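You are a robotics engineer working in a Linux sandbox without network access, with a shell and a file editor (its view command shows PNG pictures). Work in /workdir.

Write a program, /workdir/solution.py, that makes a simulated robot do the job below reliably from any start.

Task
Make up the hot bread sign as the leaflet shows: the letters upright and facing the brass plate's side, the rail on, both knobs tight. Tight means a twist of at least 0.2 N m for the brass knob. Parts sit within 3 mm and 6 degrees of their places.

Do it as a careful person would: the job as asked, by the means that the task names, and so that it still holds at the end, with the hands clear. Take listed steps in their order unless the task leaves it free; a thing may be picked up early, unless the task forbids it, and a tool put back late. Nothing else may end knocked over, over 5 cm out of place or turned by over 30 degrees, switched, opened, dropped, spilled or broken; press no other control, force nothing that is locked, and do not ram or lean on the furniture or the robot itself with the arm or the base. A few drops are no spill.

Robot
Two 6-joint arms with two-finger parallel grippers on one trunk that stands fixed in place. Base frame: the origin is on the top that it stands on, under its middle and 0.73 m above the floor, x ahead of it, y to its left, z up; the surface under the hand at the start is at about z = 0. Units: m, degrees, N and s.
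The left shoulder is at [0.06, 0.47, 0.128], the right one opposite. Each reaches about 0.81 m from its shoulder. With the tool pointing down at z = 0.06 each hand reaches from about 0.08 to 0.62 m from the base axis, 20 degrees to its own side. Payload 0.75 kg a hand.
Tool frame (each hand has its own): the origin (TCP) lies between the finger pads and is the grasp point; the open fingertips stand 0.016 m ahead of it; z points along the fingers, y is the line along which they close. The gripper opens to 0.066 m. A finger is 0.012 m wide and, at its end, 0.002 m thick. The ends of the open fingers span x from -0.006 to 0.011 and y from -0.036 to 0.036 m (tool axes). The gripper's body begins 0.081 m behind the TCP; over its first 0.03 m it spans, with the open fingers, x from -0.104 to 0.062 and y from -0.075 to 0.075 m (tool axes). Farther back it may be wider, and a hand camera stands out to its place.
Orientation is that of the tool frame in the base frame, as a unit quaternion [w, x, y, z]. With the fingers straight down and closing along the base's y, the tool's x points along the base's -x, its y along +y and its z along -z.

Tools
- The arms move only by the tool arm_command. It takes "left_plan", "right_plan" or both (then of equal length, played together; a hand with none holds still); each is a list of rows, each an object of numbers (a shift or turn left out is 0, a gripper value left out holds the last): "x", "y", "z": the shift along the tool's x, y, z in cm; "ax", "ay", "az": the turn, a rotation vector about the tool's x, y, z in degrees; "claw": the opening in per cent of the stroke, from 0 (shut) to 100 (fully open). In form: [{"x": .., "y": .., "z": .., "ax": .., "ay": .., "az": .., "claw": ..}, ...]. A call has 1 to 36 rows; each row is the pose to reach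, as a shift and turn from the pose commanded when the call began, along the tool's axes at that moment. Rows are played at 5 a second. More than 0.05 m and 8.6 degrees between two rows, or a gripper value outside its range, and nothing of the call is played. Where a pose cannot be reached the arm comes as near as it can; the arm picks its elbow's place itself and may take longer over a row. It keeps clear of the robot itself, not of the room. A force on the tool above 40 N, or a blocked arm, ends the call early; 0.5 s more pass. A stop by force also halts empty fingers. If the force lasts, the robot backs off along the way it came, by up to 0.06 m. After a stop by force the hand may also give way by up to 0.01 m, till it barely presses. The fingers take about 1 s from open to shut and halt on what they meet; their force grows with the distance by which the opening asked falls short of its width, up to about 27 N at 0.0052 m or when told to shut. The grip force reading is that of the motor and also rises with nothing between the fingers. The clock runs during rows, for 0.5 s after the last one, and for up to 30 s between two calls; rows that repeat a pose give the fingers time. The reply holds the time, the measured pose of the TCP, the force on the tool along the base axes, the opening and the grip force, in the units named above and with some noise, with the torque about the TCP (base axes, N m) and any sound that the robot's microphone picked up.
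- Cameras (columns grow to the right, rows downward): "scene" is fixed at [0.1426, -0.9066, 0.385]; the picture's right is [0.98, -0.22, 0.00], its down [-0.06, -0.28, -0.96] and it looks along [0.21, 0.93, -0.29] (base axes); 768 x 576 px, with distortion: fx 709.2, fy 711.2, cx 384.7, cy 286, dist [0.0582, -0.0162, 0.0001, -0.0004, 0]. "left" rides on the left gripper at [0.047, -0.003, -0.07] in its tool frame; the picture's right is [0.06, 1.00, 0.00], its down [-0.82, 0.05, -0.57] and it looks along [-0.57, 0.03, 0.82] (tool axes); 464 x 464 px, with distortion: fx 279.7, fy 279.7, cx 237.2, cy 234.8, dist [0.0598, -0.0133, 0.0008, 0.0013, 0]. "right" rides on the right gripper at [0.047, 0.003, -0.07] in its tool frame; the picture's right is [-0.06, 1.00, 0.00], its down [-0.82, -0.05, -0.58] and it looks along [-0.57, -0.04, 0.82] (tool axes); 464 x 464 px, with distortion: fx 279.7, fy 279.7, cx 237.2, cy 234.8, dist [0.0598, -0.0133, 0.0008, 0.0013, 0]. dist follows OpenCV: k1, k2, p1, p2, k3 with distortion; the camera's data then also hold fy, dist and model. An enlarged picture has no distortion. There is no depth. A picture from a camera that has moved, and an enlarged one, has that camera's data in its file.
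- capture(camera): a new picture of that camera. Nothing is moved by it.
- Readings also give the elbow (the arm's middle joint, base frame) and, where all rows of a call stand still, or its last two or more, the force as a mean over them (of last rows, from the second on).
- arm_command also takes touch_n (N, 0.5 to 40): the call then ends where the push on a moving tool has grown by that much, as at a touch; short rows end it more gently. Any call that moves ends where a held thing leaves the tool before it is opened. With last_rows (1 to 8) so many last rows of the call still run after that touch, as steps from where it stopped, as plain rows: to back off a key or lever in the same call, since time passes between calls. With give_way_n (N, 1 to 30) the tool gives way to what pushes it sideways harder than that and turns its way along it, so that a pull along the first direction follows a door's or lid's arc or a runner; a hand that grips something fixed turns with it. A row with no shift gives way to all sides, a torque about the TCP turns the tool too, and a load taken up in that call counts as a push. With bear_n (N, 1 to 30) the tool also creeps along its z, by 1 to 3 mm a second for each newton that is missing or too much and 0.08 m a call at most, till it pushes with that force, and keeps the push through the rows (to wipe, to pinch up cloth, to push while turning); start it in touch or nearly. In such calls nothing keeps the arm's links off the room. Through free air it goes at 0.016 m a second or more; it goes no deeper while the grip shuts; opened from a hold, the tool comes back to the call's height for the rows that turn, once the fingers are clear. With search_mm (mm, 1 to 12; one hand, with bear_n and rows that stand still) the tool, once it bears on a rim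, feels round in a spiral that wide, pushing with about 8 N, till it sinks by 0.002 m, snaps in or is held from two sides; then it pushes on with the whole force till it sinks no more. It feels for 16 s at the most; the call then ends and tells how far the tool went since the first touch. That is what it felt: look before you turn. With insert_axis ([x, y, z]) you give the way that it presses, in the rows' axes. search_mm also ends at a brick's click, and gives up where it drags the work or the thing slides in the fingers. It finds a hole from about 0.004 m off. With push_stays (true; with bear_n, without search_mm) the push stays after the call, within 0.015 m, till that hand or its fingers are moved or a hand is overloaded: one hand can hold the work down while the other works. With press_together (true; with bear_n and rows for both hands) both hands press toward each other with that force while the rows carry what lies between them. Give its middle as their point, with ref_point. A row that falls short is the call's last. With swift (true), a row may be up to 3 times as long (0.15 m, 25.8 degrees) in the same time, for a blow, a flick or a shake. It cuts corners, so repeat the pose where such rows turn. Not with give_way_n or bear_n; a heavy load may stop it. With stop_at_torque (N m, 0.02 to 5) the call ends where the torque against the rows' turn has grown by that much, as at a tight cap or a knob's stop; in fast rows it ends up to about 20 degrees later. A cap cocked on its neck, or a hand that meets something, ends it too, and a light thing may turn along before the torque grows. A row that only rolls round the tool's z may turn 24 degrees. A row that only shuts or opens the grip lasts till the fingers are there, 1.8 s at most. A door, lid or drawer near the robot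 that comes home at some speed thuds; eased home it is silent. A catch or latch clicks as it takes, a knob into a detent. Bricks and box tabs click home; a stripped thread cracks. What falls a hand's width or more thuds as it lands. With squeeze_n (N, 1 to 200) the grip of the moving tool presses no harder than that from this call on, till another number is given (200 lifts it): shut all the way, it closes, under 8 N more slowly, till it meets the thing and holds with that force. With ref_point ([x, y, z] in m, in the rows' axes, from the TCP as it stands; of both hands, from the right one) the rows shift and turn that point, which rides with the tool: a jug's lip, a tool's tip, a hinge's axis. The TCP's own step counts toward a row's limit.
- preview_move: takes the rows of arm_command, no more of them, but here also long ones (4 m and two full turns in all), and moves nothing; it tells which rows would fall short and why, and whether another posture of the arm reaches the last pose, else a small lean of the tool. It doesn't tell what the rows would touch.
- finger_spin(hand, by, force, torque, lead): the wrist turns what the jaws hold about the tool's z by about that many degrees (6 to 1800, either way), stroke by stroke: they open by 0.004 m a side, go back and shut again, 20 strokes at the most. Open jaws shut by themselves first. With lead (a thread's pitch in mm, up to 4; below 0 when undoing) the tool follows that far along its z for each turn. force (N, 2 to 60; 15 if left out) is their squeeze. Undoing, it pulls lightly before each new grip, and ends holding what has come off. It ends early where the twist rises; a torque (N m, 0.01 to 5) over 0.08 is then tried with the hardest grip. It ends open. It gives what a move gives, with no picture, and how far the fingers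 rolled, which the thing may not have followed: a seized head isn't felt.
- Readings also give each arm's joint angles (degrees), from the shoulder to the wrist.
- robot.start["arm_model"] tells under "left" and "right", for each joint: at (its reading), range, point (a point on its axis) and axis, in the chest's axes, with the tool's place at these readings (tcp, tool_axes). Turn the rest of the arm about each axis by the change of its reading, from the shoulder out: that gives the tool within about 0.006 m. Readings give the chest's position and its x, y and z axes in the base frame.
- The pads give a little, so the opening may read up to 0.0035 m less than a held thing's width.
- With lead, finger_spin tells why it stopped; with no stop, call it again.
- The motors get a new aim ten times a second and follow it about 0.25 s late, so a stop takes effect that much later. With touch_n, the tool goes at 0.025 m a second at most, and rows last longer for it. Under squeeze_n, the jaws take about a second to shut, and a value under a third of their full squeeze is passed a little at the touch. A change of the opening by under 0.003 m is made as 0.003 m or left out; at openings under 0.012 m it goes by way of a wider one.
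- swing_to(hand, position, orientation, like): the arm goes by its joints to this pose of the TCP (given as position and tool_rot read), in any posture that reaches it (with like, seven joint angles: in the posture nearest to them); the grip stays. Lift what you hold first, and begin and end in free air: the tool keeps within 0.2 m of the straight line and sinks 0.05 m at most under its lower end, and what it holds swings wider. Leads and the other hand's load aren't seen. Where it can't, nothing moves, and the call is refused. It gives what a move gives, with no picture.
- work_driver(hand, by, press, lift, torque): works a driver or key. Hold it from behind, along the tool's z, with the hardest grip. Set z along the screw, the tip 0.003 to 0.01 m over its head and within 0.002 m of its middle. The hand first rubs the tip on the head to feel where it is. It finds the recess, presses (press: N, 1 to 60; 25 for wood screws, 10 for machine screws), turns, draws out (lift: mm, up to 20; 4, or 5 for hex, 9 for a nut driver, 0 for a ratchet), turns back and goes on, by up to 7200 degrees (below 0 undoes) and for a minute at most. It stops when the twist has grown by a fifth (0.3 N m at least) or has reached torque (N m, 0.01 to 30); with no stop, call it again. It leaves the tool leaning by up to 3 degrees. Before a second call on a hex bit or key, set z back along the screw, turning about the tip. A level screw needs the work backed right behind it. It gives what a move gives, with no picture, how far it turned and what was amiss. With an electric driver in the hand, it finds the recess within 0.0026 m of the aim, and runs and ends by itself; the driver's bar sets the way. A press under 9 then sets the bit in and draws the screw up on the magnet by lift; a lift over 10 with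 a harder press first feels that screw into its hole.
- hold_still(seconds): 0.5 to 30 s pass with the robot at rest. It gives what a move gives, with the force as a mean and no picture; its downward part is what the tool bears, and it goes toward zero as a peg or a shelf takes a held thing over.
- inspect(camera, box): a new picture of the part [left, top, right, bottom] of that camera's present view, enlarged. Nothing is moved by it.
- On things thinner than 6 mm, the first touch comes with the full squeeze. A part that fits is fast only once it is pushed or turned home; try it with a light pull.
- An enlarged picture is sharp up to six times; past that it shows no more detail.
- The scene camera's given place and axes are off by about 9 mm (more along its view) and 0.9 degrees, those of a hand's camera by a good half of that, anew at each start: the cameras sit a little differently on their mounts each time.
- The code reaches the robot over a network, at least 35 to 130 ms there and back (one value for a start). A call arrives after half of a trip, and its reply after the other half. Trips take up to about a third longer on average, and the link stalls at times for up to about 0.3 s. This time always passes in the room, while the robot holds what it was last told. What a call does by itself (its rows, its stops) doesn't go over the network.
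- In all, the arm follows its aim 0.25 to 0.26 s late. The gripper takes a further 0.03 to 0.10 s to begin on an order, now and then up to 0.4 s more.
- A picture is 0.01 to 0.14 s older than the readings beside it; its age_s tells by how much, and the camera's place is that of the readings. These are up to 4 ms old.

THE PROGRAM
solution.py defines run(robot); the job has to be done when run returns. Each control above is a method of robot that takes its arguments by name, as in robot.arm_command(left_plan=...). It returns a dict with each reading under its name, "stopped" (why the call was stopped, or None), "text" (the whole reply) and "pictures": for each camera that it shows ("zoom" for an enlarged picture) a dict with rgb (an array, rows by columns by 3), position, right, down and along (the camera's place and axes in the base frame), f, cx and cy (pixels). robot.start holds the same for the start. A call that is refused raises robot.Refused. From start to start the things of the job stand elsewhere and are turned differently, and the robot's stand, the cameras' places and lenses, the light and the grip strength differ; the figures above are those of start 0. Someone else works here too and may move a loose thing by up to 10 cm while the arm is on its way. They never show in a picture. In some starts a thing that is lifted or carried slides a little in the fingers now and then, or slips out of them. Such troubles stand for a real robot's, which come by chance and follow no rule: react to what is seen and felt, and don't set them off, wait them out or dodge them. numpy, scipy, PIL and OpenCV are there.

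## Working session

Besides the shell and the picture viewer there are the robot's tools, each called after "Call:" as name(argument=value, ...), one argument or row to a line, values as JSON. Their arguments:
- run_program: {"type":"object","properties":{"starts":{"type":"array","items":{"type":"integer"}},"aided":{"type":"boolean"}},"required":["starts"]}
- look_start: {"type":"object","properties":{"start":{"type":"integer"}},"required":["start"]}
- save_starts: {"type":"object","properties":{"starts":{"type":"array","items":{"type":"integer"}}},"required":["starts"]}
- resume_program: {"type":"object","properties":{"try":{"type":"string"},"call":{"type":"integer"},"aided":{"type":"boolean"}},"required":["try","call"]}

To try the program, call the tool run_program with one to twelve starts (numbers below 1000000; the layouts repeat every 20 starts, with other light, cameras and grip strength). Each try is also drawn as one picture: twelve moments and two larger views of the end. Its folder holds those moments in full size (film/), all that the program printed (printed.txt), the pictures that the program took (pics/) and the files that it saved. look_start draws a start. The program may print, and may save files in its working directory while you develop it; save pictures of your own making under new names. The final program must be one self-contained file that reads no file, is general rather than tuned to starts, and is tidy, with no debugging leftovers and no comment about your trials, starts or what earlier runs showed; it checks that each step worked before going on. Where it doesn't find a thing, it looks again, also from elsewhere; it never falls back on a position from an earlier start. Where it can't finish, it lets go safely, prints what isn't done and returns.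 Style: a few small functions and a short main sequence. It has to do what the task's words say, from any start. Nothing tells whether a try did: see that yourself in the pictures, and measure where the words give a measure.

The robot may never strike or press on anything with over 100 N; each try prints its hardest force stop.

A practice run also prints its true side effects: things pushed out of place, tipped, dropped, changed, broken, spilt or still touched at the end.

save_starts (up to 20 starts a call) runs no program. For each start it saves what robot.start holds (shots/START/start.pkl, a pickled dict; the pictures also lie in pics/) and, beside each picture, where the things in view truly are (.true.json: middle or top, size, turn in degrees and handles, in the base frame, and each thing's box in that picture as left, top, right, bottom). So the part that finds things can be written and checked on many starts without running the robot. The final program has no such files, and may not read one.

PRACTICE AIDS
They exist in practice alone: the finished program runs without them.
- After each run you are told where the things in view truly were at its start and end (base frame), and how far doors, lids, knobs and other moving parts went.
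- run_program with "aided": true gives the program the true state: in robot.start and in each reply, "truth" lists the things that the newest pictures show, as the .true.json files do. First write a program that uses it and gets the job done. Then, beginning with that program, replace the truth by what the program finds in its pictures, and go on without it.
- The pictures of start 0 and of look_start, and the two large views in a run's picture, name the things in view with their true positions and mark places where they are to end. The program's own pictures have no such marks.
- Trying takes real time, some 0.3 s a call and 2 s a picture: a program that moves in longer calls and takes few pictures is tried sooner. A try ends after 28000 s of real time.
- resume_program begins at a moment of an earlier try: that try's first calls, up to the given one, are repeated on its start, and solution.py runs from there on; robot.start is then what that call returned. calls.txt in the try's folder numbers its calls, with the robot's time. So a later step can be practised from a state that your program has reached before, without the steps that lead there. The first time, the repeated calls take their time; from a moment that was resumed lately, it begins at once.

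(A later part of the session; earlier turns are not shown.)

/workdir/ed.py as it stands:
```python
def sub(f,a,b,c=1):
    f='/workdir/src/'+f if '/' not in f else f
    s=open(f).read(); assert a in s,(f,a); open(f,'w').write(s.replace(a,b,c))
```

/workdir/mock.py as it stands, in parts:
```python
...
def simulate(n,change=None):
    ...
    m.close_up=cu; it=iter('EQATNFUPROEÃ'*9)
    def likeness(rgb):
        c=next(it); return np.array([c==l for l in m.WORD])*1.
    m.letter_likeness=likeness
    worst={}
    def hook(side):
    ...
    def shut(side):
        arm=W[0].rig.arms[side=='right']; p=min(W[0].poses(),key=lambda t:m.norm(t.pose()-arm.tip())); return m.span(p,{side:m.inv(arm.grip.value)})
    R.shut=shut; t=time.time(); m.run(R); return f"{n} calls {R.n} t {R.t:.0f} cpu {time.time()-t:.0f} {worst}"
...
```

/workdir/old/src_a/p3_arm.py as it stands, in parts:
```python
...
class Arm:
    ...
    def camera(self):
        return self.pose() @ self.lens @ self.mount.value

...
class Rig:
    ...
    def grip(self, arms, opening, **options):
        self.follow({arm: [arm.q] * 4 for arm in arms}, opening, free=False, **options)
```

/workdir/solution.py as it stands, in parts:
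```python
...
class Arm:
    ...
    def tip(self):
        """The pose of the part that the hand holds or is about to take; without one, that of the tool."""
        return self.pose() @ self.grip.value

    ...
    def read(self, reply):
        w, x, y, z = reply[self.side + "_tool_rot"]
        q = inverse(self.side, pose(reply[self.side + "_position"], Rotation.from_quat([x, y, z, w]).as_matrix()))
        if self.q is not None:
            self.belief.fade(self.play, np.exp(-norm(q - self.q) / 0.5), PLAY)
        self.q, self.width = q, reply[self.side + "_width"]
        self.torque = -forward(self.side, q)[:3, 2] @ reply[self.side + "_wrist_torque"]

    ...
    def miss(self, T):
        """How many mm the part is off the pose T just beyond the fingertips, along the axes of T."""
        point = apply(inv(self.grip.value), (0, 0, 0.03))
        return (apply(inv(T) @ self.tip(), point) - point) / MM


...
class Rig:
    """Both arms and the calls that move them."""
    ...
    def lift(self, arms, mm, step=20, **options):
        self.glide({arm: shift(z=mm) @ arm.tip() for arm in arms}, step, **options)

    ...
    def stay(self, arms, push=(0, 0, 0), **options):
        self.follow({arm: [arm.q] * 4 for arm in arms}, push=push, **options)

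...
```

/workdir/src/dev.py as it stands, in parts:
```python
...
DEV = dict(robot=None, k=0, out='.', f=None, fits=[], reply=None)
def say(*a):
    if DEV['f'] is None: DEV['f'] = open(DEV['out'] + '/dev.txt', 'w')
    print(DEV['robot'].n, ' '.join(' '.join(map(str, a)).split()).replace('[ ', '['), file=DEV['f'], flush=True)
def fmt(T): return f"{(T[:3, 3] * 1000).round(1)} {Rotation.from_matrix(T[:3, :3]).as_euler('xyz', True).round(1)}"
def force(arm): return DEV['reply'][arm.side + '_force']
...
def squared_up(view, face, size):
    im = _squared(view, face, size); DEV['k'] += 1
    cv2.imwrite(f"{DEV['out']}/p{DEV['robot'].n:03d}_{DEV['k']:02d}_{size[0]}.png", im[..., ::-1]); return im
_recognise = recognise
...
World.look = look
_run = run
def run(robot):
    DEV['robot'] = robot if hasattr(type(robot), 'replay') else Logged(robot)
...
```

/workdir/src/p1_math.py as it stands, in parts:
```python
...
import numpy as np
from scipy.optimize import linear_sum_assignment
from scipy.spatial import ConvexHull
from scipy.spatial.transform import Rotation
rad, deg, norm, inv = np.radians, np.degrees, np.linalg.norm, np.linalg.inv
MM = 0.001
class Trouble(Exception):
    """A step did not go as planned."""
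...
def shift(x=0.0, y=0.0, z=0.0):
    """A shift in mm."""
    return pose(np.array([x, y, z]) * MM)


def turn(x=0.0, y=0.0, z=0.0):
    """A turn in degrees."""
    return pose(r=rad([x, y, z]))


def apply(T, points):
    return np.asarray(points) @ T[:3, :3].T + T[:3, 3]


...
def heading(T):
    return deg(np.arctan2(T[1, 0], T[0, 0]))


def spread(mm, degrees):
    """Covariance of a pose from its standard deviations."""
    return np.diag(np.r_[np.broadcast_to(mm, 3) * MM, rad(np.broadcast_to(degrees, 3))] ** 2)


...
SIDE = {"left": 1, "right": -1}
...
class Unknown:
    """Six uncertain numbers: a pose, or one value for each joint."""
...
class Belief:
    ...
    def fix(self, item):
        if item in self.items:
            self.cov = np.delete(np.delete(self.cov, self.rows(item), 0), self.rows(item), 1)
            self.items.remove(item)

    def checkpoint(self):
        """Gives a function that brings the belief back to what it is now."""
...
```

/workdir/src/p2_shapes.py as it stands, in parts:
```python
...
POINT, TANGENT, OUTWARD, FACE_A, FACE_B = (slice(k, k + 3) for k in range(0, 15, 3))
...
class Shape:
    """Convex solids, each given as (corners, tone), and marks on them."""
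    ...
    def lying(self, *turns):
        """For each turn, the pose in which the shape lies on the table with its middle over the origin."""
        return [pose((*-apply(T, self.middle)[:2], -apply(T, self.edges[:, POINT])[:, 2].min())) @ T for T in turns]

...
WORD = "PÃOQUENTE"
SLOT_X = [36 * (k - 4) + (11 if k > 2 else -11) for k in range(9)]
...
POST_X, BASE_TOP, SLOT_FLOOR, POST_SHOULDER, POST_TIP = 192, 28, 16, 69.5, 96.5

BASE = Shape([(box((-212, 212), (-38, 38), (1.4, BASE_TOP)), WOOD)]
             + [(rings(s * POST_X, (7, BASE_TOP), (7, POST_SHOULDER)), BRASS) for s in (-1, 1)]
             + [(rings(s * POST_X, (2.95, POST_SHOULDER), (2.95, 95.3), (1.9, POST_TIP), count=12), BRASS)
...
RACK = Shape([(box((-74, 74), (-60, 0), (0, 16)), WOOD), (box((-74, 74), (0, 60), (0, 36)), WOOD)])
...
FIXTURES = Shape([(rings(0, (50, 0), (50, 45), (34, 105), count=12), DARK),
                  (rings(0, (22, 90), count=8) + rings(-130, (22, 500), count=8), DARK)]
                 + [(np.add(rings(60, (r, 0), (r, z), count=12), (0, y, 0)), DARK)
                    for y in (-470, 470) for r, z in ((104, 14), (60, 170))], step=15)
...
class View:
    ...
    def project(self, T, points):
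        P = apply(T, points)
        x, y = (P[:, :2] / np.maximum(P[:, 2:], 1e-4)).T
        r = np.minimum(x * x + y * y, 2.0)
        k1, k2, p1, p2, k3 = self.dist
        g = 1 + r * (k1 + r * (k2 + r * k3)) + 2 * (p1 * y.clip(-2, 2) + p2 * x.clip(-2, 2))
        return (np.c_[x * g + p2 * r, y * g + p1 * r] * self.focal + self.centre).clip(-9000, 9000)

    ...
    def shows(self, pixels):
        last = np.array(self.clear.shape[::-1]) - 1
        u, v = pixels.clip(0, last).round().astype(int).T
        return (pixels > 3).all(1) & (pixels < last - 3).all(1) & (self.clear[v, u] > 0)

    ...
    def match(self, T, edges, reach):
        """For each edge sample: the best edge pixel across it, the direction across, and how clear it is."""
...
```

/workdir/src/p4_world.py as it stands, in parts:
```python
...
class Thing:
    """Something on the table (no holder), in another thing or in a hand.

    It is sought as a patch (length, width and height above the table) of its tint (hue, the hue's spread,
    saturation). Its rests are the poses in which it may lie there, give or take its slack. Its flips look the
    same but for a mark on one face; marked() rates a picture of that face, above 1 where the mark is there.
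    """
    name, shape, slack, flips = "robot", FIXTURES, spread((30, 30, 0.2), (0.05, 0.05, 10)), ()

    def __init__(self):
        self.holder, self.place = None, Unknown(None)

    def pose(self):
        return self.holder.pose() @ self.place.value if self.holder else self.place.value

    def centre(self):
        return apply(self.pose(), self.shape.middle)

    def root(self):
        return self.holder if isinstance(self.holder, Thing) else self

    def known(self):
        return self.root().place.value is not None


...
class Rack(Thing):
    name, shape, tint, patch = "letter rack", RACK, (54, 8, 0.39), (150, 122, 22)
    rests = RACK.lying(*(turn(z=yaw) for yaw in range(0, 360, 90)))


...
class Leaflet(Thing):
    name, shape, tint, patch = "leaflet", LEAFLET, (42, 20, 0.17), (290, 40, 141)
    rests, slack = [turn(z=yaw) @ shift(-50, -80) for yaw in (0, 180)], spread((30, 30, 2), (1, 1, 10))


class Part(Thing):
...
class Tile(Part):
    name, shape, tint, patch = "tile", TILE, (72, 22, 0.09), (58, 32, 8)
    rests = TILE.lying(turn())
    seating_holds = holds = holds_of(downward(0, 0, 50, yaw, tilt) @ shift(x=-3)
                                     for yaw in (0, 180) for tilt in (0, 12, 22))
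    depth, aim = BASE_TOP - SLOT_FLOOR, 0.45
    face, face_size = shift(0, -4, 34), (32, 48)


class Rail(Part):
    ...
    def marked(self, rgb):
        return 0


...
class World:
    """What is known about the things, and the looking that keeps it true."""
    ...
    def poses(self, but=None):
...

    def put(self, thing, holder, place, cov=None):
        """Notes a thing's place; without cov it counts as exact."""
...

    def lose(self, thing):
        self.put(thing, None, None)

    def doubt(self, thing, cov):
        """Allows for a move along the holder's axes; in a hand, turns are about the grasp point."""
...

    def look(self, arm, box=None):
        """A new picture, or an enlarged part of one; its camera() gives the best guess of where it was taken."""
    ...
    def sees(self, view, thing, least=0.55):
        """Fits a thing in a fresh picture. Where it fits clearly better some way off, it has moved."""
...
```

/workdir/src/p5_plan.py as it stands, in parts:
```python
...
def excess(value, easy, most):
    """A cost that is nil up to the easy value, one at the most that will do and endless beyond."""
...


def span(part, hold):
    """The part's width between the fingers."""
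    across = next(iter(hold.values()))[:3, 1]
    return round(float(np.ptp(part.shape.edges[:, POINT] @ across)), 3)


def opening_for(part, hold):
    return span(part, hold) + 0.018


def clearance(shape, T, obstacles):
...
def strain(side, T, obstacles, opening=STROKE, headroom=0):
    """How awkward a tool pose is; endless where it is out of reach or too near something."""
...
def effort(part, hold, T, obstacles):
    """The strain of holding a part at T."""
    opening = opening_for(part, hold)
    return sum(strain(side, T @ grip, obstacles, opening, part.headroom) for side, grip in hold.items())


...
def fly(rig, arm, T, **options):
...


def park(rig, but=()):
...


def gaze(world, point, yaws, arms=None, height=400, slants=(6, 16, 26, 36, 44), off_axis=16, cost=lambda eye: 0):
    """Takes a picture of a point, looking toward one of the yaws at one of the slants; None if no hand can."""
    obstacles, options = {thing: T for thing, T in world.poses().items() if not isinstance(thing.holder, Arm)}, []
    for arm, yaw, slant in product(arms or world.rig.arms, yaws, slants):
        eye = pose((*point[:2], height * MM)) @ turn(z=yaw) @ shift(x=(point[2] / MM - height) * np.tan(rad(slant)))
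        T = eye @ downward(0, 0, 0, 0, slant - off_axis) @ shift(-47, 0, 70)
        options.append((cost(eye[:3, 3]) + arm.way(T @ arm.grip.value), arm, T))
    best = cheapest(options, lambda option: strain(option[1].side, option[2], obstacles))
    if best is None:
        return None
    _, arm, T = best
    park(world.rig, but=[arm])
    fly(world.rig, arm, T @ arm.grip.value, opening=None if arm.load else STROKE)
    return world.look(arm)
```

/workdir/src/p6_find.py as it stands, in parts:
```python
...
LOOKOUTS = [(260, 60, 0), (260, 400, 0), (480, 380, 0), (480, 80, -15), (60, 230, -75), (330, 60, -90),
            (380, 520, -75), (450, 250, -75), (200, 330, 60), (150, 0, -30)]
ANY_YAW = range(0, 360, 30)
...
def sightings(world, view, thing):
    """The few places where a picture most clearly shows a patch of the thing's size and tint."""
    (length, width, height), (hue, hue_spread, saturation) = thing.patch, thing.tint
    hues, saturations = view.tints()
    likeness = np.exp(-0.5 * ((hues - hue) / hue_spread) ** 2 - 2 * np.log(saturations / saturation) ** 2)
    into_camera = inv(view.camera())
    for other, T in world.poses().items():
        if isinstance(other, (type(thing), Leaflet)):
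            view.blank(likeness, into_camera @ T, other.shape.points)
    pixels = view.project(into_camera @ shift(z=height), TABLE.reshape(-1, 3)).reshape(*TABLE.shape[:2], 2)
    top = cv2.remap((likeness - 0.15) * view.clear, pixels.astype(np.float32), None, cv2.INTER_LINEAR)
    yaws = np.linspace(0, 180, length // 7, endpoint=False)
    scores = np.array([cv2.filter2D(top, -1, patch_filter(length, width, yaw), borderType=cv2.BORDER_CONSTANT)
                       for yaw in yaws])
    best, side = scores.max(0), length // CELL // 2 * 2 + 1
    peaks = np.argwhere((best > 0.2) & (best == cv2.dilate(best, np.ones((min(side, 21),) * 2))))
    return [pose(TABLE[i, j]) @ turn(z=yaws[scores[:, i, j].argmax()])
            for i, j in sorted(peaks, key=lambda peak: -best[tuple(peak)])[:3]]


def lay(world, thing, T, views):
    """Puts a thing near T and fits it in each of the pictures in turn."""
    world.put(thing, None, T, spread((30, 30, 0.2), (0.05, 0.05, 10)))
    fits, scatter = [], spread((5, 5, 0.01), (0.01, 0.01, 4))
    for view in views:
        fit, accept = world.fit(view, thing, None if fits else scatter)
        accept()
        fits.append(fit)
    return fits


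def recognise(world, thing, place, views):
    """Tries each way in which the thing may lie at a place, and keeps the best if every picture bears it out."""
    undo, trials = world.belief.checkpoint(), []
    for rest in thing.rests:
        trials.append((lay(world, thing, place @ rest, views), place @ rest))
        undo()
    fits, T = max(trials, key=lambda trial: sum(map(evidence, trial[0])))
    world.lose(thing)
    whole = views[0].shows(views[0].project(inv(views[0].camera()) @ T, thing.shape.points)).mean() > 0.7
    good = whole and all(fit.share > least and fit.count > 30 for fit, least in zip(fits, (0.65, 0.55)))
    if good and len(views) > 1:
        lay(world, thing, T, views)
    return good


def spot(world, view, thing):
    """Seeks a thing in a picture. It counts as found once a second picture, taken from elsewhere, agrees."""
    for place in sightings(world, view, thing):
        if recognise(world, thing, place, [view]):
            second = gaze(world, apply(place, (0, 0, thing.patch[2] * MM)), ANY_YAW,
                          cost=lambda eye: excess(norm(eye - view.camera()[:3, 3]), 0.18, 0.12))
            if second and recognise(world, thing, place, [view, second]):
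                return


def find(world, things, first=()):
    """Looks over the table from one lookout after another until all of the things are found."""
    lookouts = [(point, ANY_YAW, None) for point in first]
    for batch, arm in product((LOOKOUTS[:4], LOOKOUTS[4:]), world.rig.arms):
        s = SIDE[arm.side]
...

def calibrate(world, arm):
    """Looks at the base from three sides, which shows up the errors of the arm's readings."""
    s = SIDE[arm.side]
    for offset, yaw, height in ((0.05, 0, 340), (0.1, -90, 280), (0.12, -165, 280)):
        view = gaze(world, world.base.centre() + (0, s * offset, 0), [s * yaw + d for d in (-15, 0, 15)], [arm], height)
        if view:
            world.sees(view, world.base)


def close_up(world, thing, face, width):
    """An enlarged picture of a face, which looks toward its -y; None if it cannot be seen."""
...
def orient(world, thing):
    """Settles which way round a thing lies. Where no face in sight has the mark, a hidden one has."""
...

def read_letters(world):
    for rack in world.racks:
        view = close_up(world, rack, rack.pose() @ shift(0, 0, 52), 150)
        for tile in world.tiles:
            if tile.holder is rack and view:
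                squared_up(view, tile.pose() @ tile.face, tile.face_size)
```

View /workdir/pics/m.png

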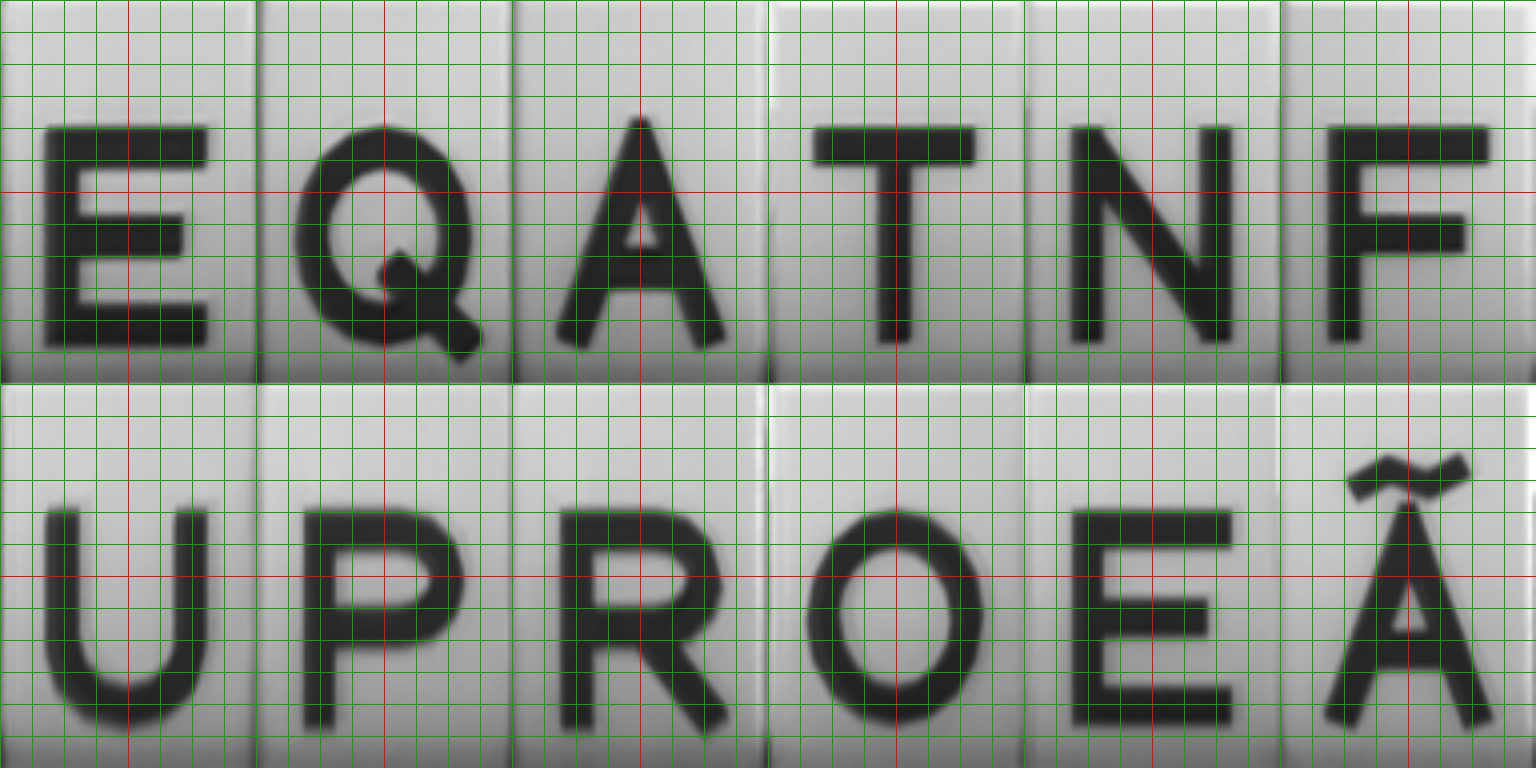

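```bash
cd /workdir && export OMP_NUM_THREADS=1 OPENBLAS_NUM_THREADS=1 && python3 - <<'E'
from ed import sub
import re
sub('p1_math.py','from scipy.optimize import linear_sum_assignment\n','')
sub('p4_world.py','''        return 0
''','''        profile = np.log(rgb + 6).mean((1, 2))
        return np.abs(profile[4:] + profile[:-4] - 2 * profile[2:-2])[13:-13].max() / 0.25
''')
sub('p4_world.py','''    name, shape, slack, flips = "robot", FIXTURES, spread((30, 30, 0.2), (0.05, 0.05, 10)), ()

    def __init__(self):
        self.holder, self.place = None, Unknown(None)
''','''    name, shape, slack, flips = "robot", FIXTURES, spread((30, 30, 0.2), (0.05, 0.05, 10)), ()
    least_share = 0.65

    def __init__(self):
        self.holder, self.place, self.last_seen = None, Unknown(None), []
''')
sub('p4_world.py','''    rests = RACK.lying(*(turn(z=yaw) for yaw in range(0, 360, 90)))
''','''    rests, least_share = RACK.lying(*(turn(z=yaw) for yaw in range(0, 360, 90))), 0.76
''')
sub('p4_world.py','''(1, 1, 10))
''','''(1, 1, 10))
    least_share = 0.52
''')
sub('p4_world.py','''    def lose(self, thing):
''','''    def lose(self, thing):
        thing.last_seen = [thing.centre() * (1, 1, 0)]
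''')
sub('p4_world.py','''    face, face_size = shift(0, -4, 34), (32, 48)
''','''    face, face_size, letter = shift(0, -4, 32), (32, 44), None
''')
sub('p5_plan.py','slants=(6, 16, 26, 36, 44)','slants=range(6, 60, 10)')
s=open('src/p6_find.py').read()
a=s.index('def lay('); b=s.index('def calibrate(')
s=s[:a]+'''def lay(world, thing, T, views):
    """Puts a thing near T and fits it in each of the pictures in turn."""
    world.put(thing, None, T, thing.slack)
    fits, scatter = [], spread((5, 5, 0.01), (0.01, 0.01, 4))
    for view in views:
        fit, accept = world.fit(view, thing, None if fits else scatter)
        accept()
        fits.append(fit)
    return fits


def recognise(world, thing, place, views):
    """Tries each way in which the thing may lie at a place. It is kept there if two pictures bear it out."""
    undo, others, trials = world.belief.checkpoint(), world.poses(), []
    for rest in thing.rests:
        fits = lay(world, thing, place @ rest, views)
        shares = [fit.share * (fit.count > 30) for fit in fits]
        whole = max(v.shows(v.project(inv(v.camera()) @ thing.pose(), thing.shape.points)).mean() for v in views) > 0.7
        good = min(shares) > thing.least_share - 0.1 and (len(views) == 1 or whole and max(shares) > thing.least_share)
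        trials.append((sum(map(evidence, fits)), good and clearance(thing.shape, thing.pose(), others) > -0.006, rest))
        undo()
        world.put(thing, None, None)
    _, good, rest = max(trials, key=lambda trial: trial[0])
    if good and len(views) > 1:
        lay(world, thing, place @ rest, views)
    return good


def spot(world, view, thing):
    """Seeks a thing in a picture. It counts as found once a second picture, taken from elsewhere, agrees."""
    for place in sightings(world, view, thing):
        if recognise(world, thing, place, [view]):
            second = gaze(world, apply(place, (0, 0, thing.patch[2] * MM)), ANY_YAW,
                          cost=lambda eye: excess(norm(eye - view.camera()[:3, 3]), 0.18, 0.12))
            if second and (recognise(world, thing, place, [view, second]) or any(
                    recognise(world, thing, other, [second, view]) for other in sightings(world, second, thing))):
                return


def find(world, things):
    """Looks over the table from one lookout after another until all of the things are found."""
    lookouts = [(point, ANY_YAW, None) for thing in things for point in thing.last_seen]
    for batch, arm in product((LOOKOUTS[:4], LOOKOUTS[4:]), world.rig.arms):
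        s = SIDE[arm.side]
        lookouts += [((x * MM, s * y * MM, 0), [s * yaw + d for d in (-20, 0, 20)], [arm]) for x, y, yaw in batch]
    for lookout in lookouts:
        missing = [thing for thing in things if not thing.known()]
        view = gaze(world, *lookout) if missing else None
        for thing in missing if view else ():
            spot(world, view, thing)


'''+s[b:]
s=s.replace('''        if isinstance(other, (type(thing), Leaflet)):''','''        if isinstance(other, (type(thing), Leaflet, Base)):''')
a=s.index('def read_letters(')
s=s[:a]+'''def locate(world, things):
    """Finds those of the things whose places are not known, and which way round they lie."""
    missing = [thing for thing in dict.fromkeys(things) if not thing.known()]
    find(world, missing)
    for thing in missing:
        if not thing.known():
            raise Trouble(f"the {thing.name} is nowhere to be seen")
        if thing.flips:
            orient(world, thing)


def letter_likeness(rgb, letter):
    """How well a picture of a tile's face agrees with a letter, up to 1."""
    ink = np.zeros((320, 224), np.uint8)
    cv2.polylines(ink, [np.reshape(line, (-1, 2)) * (8, -8) + (112, 188) for line in STROKES[letter]], False, 255, 34)
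    grey = cv2.GaussianBlur(rgb.mean(2), (0, 0), 0.8) + 1
    dark = 1 - grey / cv2.morphologyEx(grey, cv2.MORPH_CLOSE, np.ones((21, 21)))
    ink = cv2.resize(ink, None, fx=0.25, fy=0.25, interpolation=cv2.INTER_AREA)
    return cv2.matchTemplate(dark, ink.astype(np.float32), cv2.TM_CCOEFF_NORMED).max()


def read_letter(view, tile):
    rgb = squared_up(view, tile.pose() @ tile.face, tile.face_size)
    likeness, letter = max((letter_likeness(rgb, letter), letter) for letter in STROKES)
    return letter if likeness > 0.75 else None


def read_rack(world, rack):
    """Reads the tiles in a rack, from other sides too where one is unclear."""
    for aside in (0, 25, -25):
        unread = [tile for tile in world.tiles if tile.holder is rack and not tile.letter]
        view = close_up(world, rack, rack.pose() @ shift(z=52) @ turn(z=aside), 150) if unread else None
        for tile in unread if view else ():
            tile.letter = read_letter(view, tile)
'''
open('src/p6_find.py','w').write(s)
sub('p2_shapes.py','''
BASE = Shape(''','''
# The letters as lines of x, z pairs.
STROKES = {"A": [(-8, -11, 0, 13, 8, -11), (-5, -4, 5, -4)], "F": [(8, 11, -8, 11, -8, -11), (-8, 0, 5, 0)],
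           "N": [(-8, -11, -8, 11, 8, -11, 8, 11)], "P": [(-8, -11, -8, 11, 4, 11, 8, 5, 4, -1, -8, -1)],
           "O": [(0, 11, 6, 8, 9, 0, 6, -8, 0, -11, -6, -8, -9, 0, -6, 8, 0, 11)],
           "T": [(-8, 11, 8, 11), (0, 11, 0, -11)], "U": [(-8, 11, -8, -5, -4, -11, 4, -11, 8, -5, 8, 11)]}
STROKES |= {letter: STROKES[like] + [line] for letter, like, line in (
    ("Ã", "A", (-6, 16, -2, 18, 2, 16, 6, 18)), ("E", "F", (-8, -11, 8, -11)), ("Q", "O", (2, -4, 10, -13)),
    ("R", "P", (1, -1, 8, -12)))}

BASE = Shape(''')
sub('dev.py','im[..., ::-1]); return im','im[..., ::-1].astype(np.uint8)); return im')
open('src/p7_job.py','w').write('''

# ---------------------------------------------------------------- handling parts

GENTLY = dict(push=(0, 0, 0))
NUDGES = [(0, 0), (0, 0), (0, 0.7), (0, -0.7), (0.9, 0), (-0.9, 0), (0, 1.4), (0, -1.4), (1.8, 0), (-1.8, 0)]
JOLTED, WORKED_LOOSE = spread((0.5, 0.5, 0), (0, 0, 0.2)), spread((0.3, 0.2, 0.5), (0.7, 1, 0.3))


def watch(world, arm, thing):
    """Measures where a thing is now; one that has gone counts as lost."""
    view = world.look(arm)
    if not world.sees(view, thing):
        world.lose(thing)
        raise Trouble(f"the {thing.name} is no longer where it was")
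    return view


def check_grip(arms, width):
    if any(abs(arm.width - width) > 0.003 for arm in arms):
        raise Trouble("the fingers do not hold the part")


def shut(world, arms, part):
    """Shuts the fingers on a part, which centres it between them."""
    world.rig.stay(arms, opening=0)
    T = part.pose()
    check_grip(arms, span(part, inv(arms[0].grip.value)))
    world.belief.fix(part.place)
    for arm in arms:
        off = (inv(arm.pose()) @ T @ inv(arm.grip.value))[:3, 3]
        arm.load, arm.grip = part, Unknown(pose(off * (1, 0, 1)) @ arm.grip.value)
        part.holder, part.place = arm, arm.grip
        world.doubt(part, spread((1, 0.6, 1), (1, 1.5, 0.7)))


def let_go(world, arms, holder=None, place=None):
    """Opens the fingers; the part stays where it is, or at its place in a holder."""
    part = arms[0].load
    T = part.pose()
    world.rig.stay(arms, opening=opening_for(part, inv(arms[0].grip.value)))
    for arm in arms:
        world.belief.fix(arm.grip)
        arm.load = None
    world.put(part, holder, T if place is None else place, None if holder else spread((2, 2, 0.2), (0.1, 0.1, 2)))


def take(world, part, hold):
    """Grips a part, lifts it clear and measures how it sits in the fingers."""
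    rig, planned = world.rig, part.centre()
    arms = [arm for arm in rig.arms if arm.side in hold]
    park(rig, but=arms)
    for arm in arms:
        arm.grip = Unknown(inv(hold[arm.side]))
        fly(rig, arm, part.pose(), opening=opening_for(part, hold[arm.side]))
        watch(world, arm, part.root())
    if norm(part.centre() - planned) > 0.012:
        raise Trouble(f"the {part.name} has moved")
    rig.back(arms, 35, part.pose())
    for arm in arms:
        watch(world, arm, part.root())
    rig.settle(arms, part.pose(), (1, 1, 1.5))
    shut(world, arms, part)
    rig.lift(arms, 25, 5, **GENTLY)
    rig.lift(arms, part.headroom - 25)
    for arm in arms:
        world.sees(world.look(arm), part)
    return arms


def carry(rig, arms, T):
    width = arms[0].width
    if len(arms) == 1:
        fly(rig, arms[0], T)
    rig.move(arms, T)
    check_grip(arms, width)


def set_down(world, arms, T):
    rig, part = world.rig, arms[0].load
    carry(rig, arms, shift(z=part.headroom) @ T)
    rig.move(arms, shift(z=12) @ T)
    for arm in arms:
        view = world.look(arm)
        world.sees(view, world.base)
        world.sees(view, part)
    rig.settle(arms, shift(z=4) @ T, 1.5)
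    rig.move(arms, shift(z=-2) @ T, 1.5, **GENTLY)
    let_go(world, arms, place=T)
    rig.back(arms, 40)


def insert(world, arms, seat):
    """Lowers the part into its seat in the base. Where it lands on the rim, it is lifted and aimed anew."""
    rig, base, part = world.rig, world.base, arms[0].load

    def mouth(x, y, z):
        return base.pose() @ shift(x, y, z + part.depth) @ seat

    def take_aim():
        world.doubt(base, JOLTED)
        for arm in arms:
            view = watch(world, arm, base)
            world.doubt(part, WORKED_LOOSE)
            world.sees(view, part)

    def sunk():
        return min(-arm.miss(mouth(0, 0, 0))[2] for arm in arms)

    carry(rig, arms, mouth(0, 16, 55))
    take_aim()
    for nudge in NUDGES:
        rig.settle(arms, mouth(*nudge, 6), (1, 1, 2), tries=2)
        take_aim()
        rig.settle(arms, mouth(*nudge, 2), (part.aim, part.aim, 1.5))
        rig.move(arms, mouth(*nudge, -5.5), 1.5, **GENTLY)
        if sunk() > 3.5:
            rig.move(arms, mouth(*nudge, -part.depth - 2), 2.5, **GENTLY)
            if sunk() > part.depth - 1.5:
                return
        rig.lift(arms, sunk() + 6, 4, **GENTLY)
    raise Trouble(f"the {part.name} does not go in")


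def screw_down(world, arm, seat):
    """Turns the knob stroke by stroke until the twist shows that it is tight."""
    rig, knob, twists = world.rig, arm.load, [0]
    for _ in range(14):
        rig.stay([arm], push=(0, 0, -7))
        while arm.q[5] < rad(140):
            rig.roll(arm, 6 if twists[-1] > 0.11 else 22)
            twists.append(arm.torque)
            if min(twists[-2:]) > 0.25 or min(twists[-5:]) > 0.11 and max(twists[-5:]) > 0.22:
                return
        place = inv(world.base.pose()) @ arm.tip()
        place = pose((*seat[:2, 3], place[2, 3])) @ turn(z=heading(place))
        let_go(world, [arm], world.base, place)
        back = -158 - deg(arm.q[5])
        rig.roll(arm, back)
        knob.place.value = place @ turn(z=-back)
        world.doubt(world.base, JOLTED)
        world.sees(world.look(arm), world.base)
        rig.settle([arm], knob.pose(), (0.7, 0.7, 1.5), tries=3)
        shut(world, [arm], knob)
    raise Trouble("the knob does not come tight")


def install(world, part, seats):
    """Brings a part into one of its seats, by way of the table where it has to be gripped anew."""
    rig, base = world.rig, world.base
    for _ in range(8):
        try:
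            locate(world, [base, part.root()])
            hold, goal, stops = route(world, part, [base.pose() @ seat for seat in seats])
            seat = inv(base.pose()) @ goal
            arms = take(world, part, hold)
            if stops:
                set_down(world, arms, goal)
                continue
            insert(world, arms, seat)
            if isinstance(part, Knob):
                screw_down(world, arms[0], seat)
                seat = shift(z=-5.5) @ seat
            let_go(world, arms, base, seat)
            rig.back(arms, 40)
            for arm in arms:
                view = world.look(arm)
                world.sees(view, base)
                world.doubt(part, spread((1, 1, 3), 1))
                world.sees(view, part)
            world.put(part, base, seat)
            return
        except Trouble as trouble:
            print(trouble)
            arms = [arm for arm in rig.arms if arm.load]
            if arms:
                raise
            rig.lift(rig.arms, 30, opening=0.04)
    raise Trouble(f"the {part.name} is not in its place")


def run(robot):
    world = World(robot)
    locate(world, [world.base])
    for arm in world.rig.arms:
        calibrate(world, arm)
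    find(world, [world.leaflet, world.rail, world.rest, *world.racks, *world.knobs])
    orient(world, world.rail)
    for rack in world.racks:
        read_rack(world, rack)
    try:
        for letter, x in zip(WORD, SLOT_X):
            seat = shift(x, 0, SLOT_FLOOR)
            tiles = [tile for tile in world.tiles if tile.letter == letter and tile.holder is not world.base]
            install(world, min(tiles, key=lambda tile: norm(tile.centre() - (world.base.pose() @ seat)[:3, 3])), [seat])
        install(world, world.rail, [shift(z=POST_SHOULDER + 0.5) @ turn(z=yaw) for yaw in (0, 180)])
        posts = sorted((-POST_X, POST_X), key=lambda x: (world.base.pose() @ shift(x))[1, 3])
        for knob, x in zip(sorted(world.knobs, key=lambda knob: knob.centre()[1]), posts):
            install(world, knob, [shift(x, 0, POST_TIP - knob.depth) @ turn(z=yaw) for yaw in ANY_YAW])
    except Trouble as trouble:
        print("Not done:", trouble)
    park(world.rig)
''')
sub('p5_plan.py','''def span(part, hold):
    """The part's width between the fingers."""
    across = next(iter(hold.values()))[:3, 1]
    return round(float(np.ptp(part.shape.edges[:, POINT] @ across)), 3)


def opening_for(part, hold):
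    return span(part, hold) + 0.018
''','''def span(part, grip):
    """The part's width between the fingers."""
    return round(float(part.shape.size[np.abs(grip[:3, 1]).argmax()]), 3)


def opening_for(part, grip):
    return span(part, grip) + 0.018
''')
sub('p5_plan.py','''    opening = opening_for(part, hold)
    return sum(strain(side, T @ grip, obstacles, opening, part.headroom) for side, grip in hold.items())''','''    return sum(strain(side, T @ grip, obstacles, opening_for(part, grip), part.headroom) for side, grip in hold.items())''')
sub('./mock.py','''    def likeness(rgb):
        c=next(it); return np.array([c==l for l in m.WORD])*1.
    m.letter_likeness=likeness
''','''    m.read_letter=lambda *a:next(it)
''')
sub('./mock.py','m.span(p,{side:m.inv(arm.grip.value)})','m.span(p,m.inv(arm.grip.value))')
sub('dev.py','''_run = run
''','''_route = route
def route(world, part, seats):
    t = _time.process_time(); r = _route(world, part, seats)
    say('ROUTE', part.name, getattr(part, 'letter', ''), 'from', fmt(part.pose()), 'stops', r[2], 'to', fmt(r[1]), {k: fmt(g) for k, g in r[0].items()}, round(_time.process_time() - t, 1)); return r
_move = Rig.move
def move(self, arms, T, step=20, **k):
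    _move(self, arms, T, step, **k)
    if 'push' in k: say('PUSH', [(arm.miss(T), force(arm)) for arm in arms])
Rig.move = move
_settle = Rig.settle
def settle(self, arms, T, within, **k):
    n = DEV['robot'].n; _settle(self, arms, T, within, **k); say('settle', DEV['robot'].n - n, [arm.miss(T) for arm in arms])
Rig.settle = settle
_roll = Rig.roll
def roll(self, arm, d):
    _roll(self, arm, d); DEV.setdefault('tw', []).append(round(arm.torque * 100))
    if d < 0: say('twists', DEV.pop('tw'))
Rig.roll = roll
_let_go = let_go
def let_go(world, arms, *a, **k):
    say('let go at', fmt(inv(world.base.pose()) @ arms[0].tip()) if world.base.known() else '', [(arm.width, force(arm)) for arm in arms], DEV.pop('tw', '')); _let_go(world, arms, *a, **k)
_read_rack = read_rack
def read_rack(world, rack):
    _read_rack(world, rack); say('LETTERS', [t.letter for t in world.tiles if t.holder is rack])
    if rack is world.racks[1]:
        for t in world.things[1:9]: say('FOUND', t.name, fmt(t.pose()) if t.known() else None)
_run = run
''')
E
./build.sh && python3 - <<'E'
import glob,cv2,numpy as np,re,pickle
import solution as m
lo=[];mar=[]
for d in sorted(glob.glob('runs/017_*')):
    s=''
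    for f in sorted(glob.glob(d+'/p*_32.png')):
        rgb=cv2.imread(f)[8:].astype(np.float32); r=sorted((m.letter_likeness(rgb,l),l) for l in m.STROKES); s+=r[-1][1]; lo.append(r[-1][0]); mar.append(r[-1][0]-r[-2][0])
    print(s,end=' ')
print(np.array(lo).reshape(12,12).min(0),np.array(mar).reshape(12,12).min(0))
F={}
for d in sorted(glob.glob('runs/017_*')):
    for l in open(d+'/dev.txt'):
        r=re.match(r'\d+ FOUND (leaflet|rail rest) \[(.*?)\] \[(.*?)\]',l)
        if r: F.setdefault(int(d[-2:])%20,{})[r[1]]=[m.shift(*map(float,r[2].split()))@m.turn(z=float(r[3].split()[2]))]
pickle.dump(F,open('found.pkl','wb'))
E
timeout 550 python3 mock.py 0 1 2 3; grep "ROUTE\|TROUBLE" /tmp/mock0/dev.txt | cut -c1-220
```

```text
EQATNFUPROEÃ EQATNFUPROEÃ EQATNFUPROEÃ EQATNFUPROEÃ EQATNFUPROEÃ EQATNFUPROEÃ EQATNFUPROEÃ EQATNFUPROEÃ EQATNFUPROEÃ EQATNFUPROEÃ EQATNFUPROEÃ EQATNFUPROEÃ [0.89 0.87 0.94 0.95 0.95 0.94 0.92 0.88 0.88 0.9  0.94 0.91] [0.13 0.08 0.15 0.55 0.33 0.11 0.27 0.09 0.09 0.09 0.13 0.08]
0 calls 434 t 584 cpu 27 {'load-other hand': (-6, 293), 'load-tile': (-5, 302), 'load-rail': (-9, 373), 'hand-rail': (-8, 378), 'hand-tile': (-3, 396), 'hand-leaflet': (8, 414)}
1 calls 477 t 667 cpu 30 {'load-other hand': (-7, 336), 'load-tile': (-5, 345), 'load-rail': (-8, 447), 'hand-rail': (-8, 401), 'hand-tile': (-2, 437), 'hand-robot': (7, 461)}
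2 calls 416 t 564 cpu 24 {'load-other hand': (-7, 275), 'load-tile': (-5, 284), 'hand-robot': (6, 293), 'load-rail': (-9, 353), 'hand-rail': (-8, 339)}
3 calls 454 t 617 cpu 26 {'load-other hand': (-6, 313), 'load-tile': (-5, 322), 'load-rail': (-8, 424), 'hand-rail': (-8, 379), 'hand-tile': (-2, 424)}
37 ROUTE tile P from [231. -347. 6.] [0. 0. -85.] stops 1 to [195. 0. 0.] [0. 0. -30.] {'right': '[-3. 0. 50.] [180. 0. -0.]'} 0.5
55 ROUTE tile P from [195. 0. 0.] [0. 0. -30.] stops 0 to [274.8 154.2 16. ] [0. 0. -84.] {'left': '[3. 0. 50.] [180. 0. 180.]'} 0.0
78 ROUTE tile Ã from [294.8 -387.6 26. ] [0. 0. -85.] stops 0 to [278.6 118.3 16. ] [0. 0. -84.] {'right': '[-2.8 0. 51.1] [180. 22. -0.]'} 0.0
101 ROUTE tile O from [286.8 -295.9 26. ] [0. 0. -85.] stops 0 to [282.3 82.5 16. ] [0. 0. -84.] {'right': '[-2.8 0. 51.1] [180. 22. -0.]'} 0.0
123 ROUTE tile Q from [249. 330. 6.] [0. 0. -67.] stops 0 to [288.4 24.9 16. ] [0. 0. -84.] {'left': '[3. 0. 50.] [180. 0. 180.]'} 0.0
146 ROUTE tile U from [227. -301.2 6. ] [0. 0. -85.] stops 0 to [292.1 -10.9 16. ] [0. 0. -84.] {'right': '[-3. 0. 50.] [180. 0. -0.]'} 0.0
169 ROUTE tile E from [290.8 -341.8 26. ] [0. 0. -85.] stops 0 to [295.9 -46.7 16. ] [0. 0. -84.] {'right': '[-3. 0. 50.] [180. 0. -0.]'} 0.0
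191 ROUTE tile N from [304.2 353.4 26. ] [0. 0. -67.] stops 0 to [299.7 -82.5 16. ] [0. 0. -84.] {'left': '[2.8 0. 51.1] [180. 22. 180.]'} 0.0
214 ROUTE tile T from [286.3 395.8 26. ] [0. 0. -67.] stops 0 to [303.4 -118.3 16. ] [0. 0. -84.] {'left': '[2.8 0. 51.1] [180. 22. 180.]'} 0.0
236 ROUTE tile E from [231. 372.3 6. ] [0. 0. -67.] stops 1 to [195. 0. 0.] [0. 0. -150.] {'left': '[3. 0. 50.] [180. 0. 180.]'} 0.6
255 ROUTE tile E from [195. 0. 0.] [0. 0. -150.] stops 0 to [307.2 -154.2 16. ] [0. 0. -84.] {'right': '[-3. 0. 50.] [180. 0. -0.]'} 0.0
278 ROUTE rail from [438. -3. 18.] [0. 0. -89.] stops 0 to [291. 0. 70.] [0. 0. -84.] {'left': '[-152. 0. 18.5] [180. 0. 180.]', 'right': '[152. -0. 18.5] [180. 0. -0.]'} 0.1
305 ROUTE knob from [520. -387. 0.] [0. 0. -123.] stops 0 to [311.1 -190.9 91. ] [0. 0. -54.] {'right': '[0. 0. 21.] [-180. 0. -120.]'} 0.2
406 ROUTE knob from [512. 215. 0.] [0. 0. -165.] stops 0 to [270.9 190.9 91. ] [0. 0. -84.] {'left': '[0. 0. 21.] [-180. 0. -120.]'} 0.2
```

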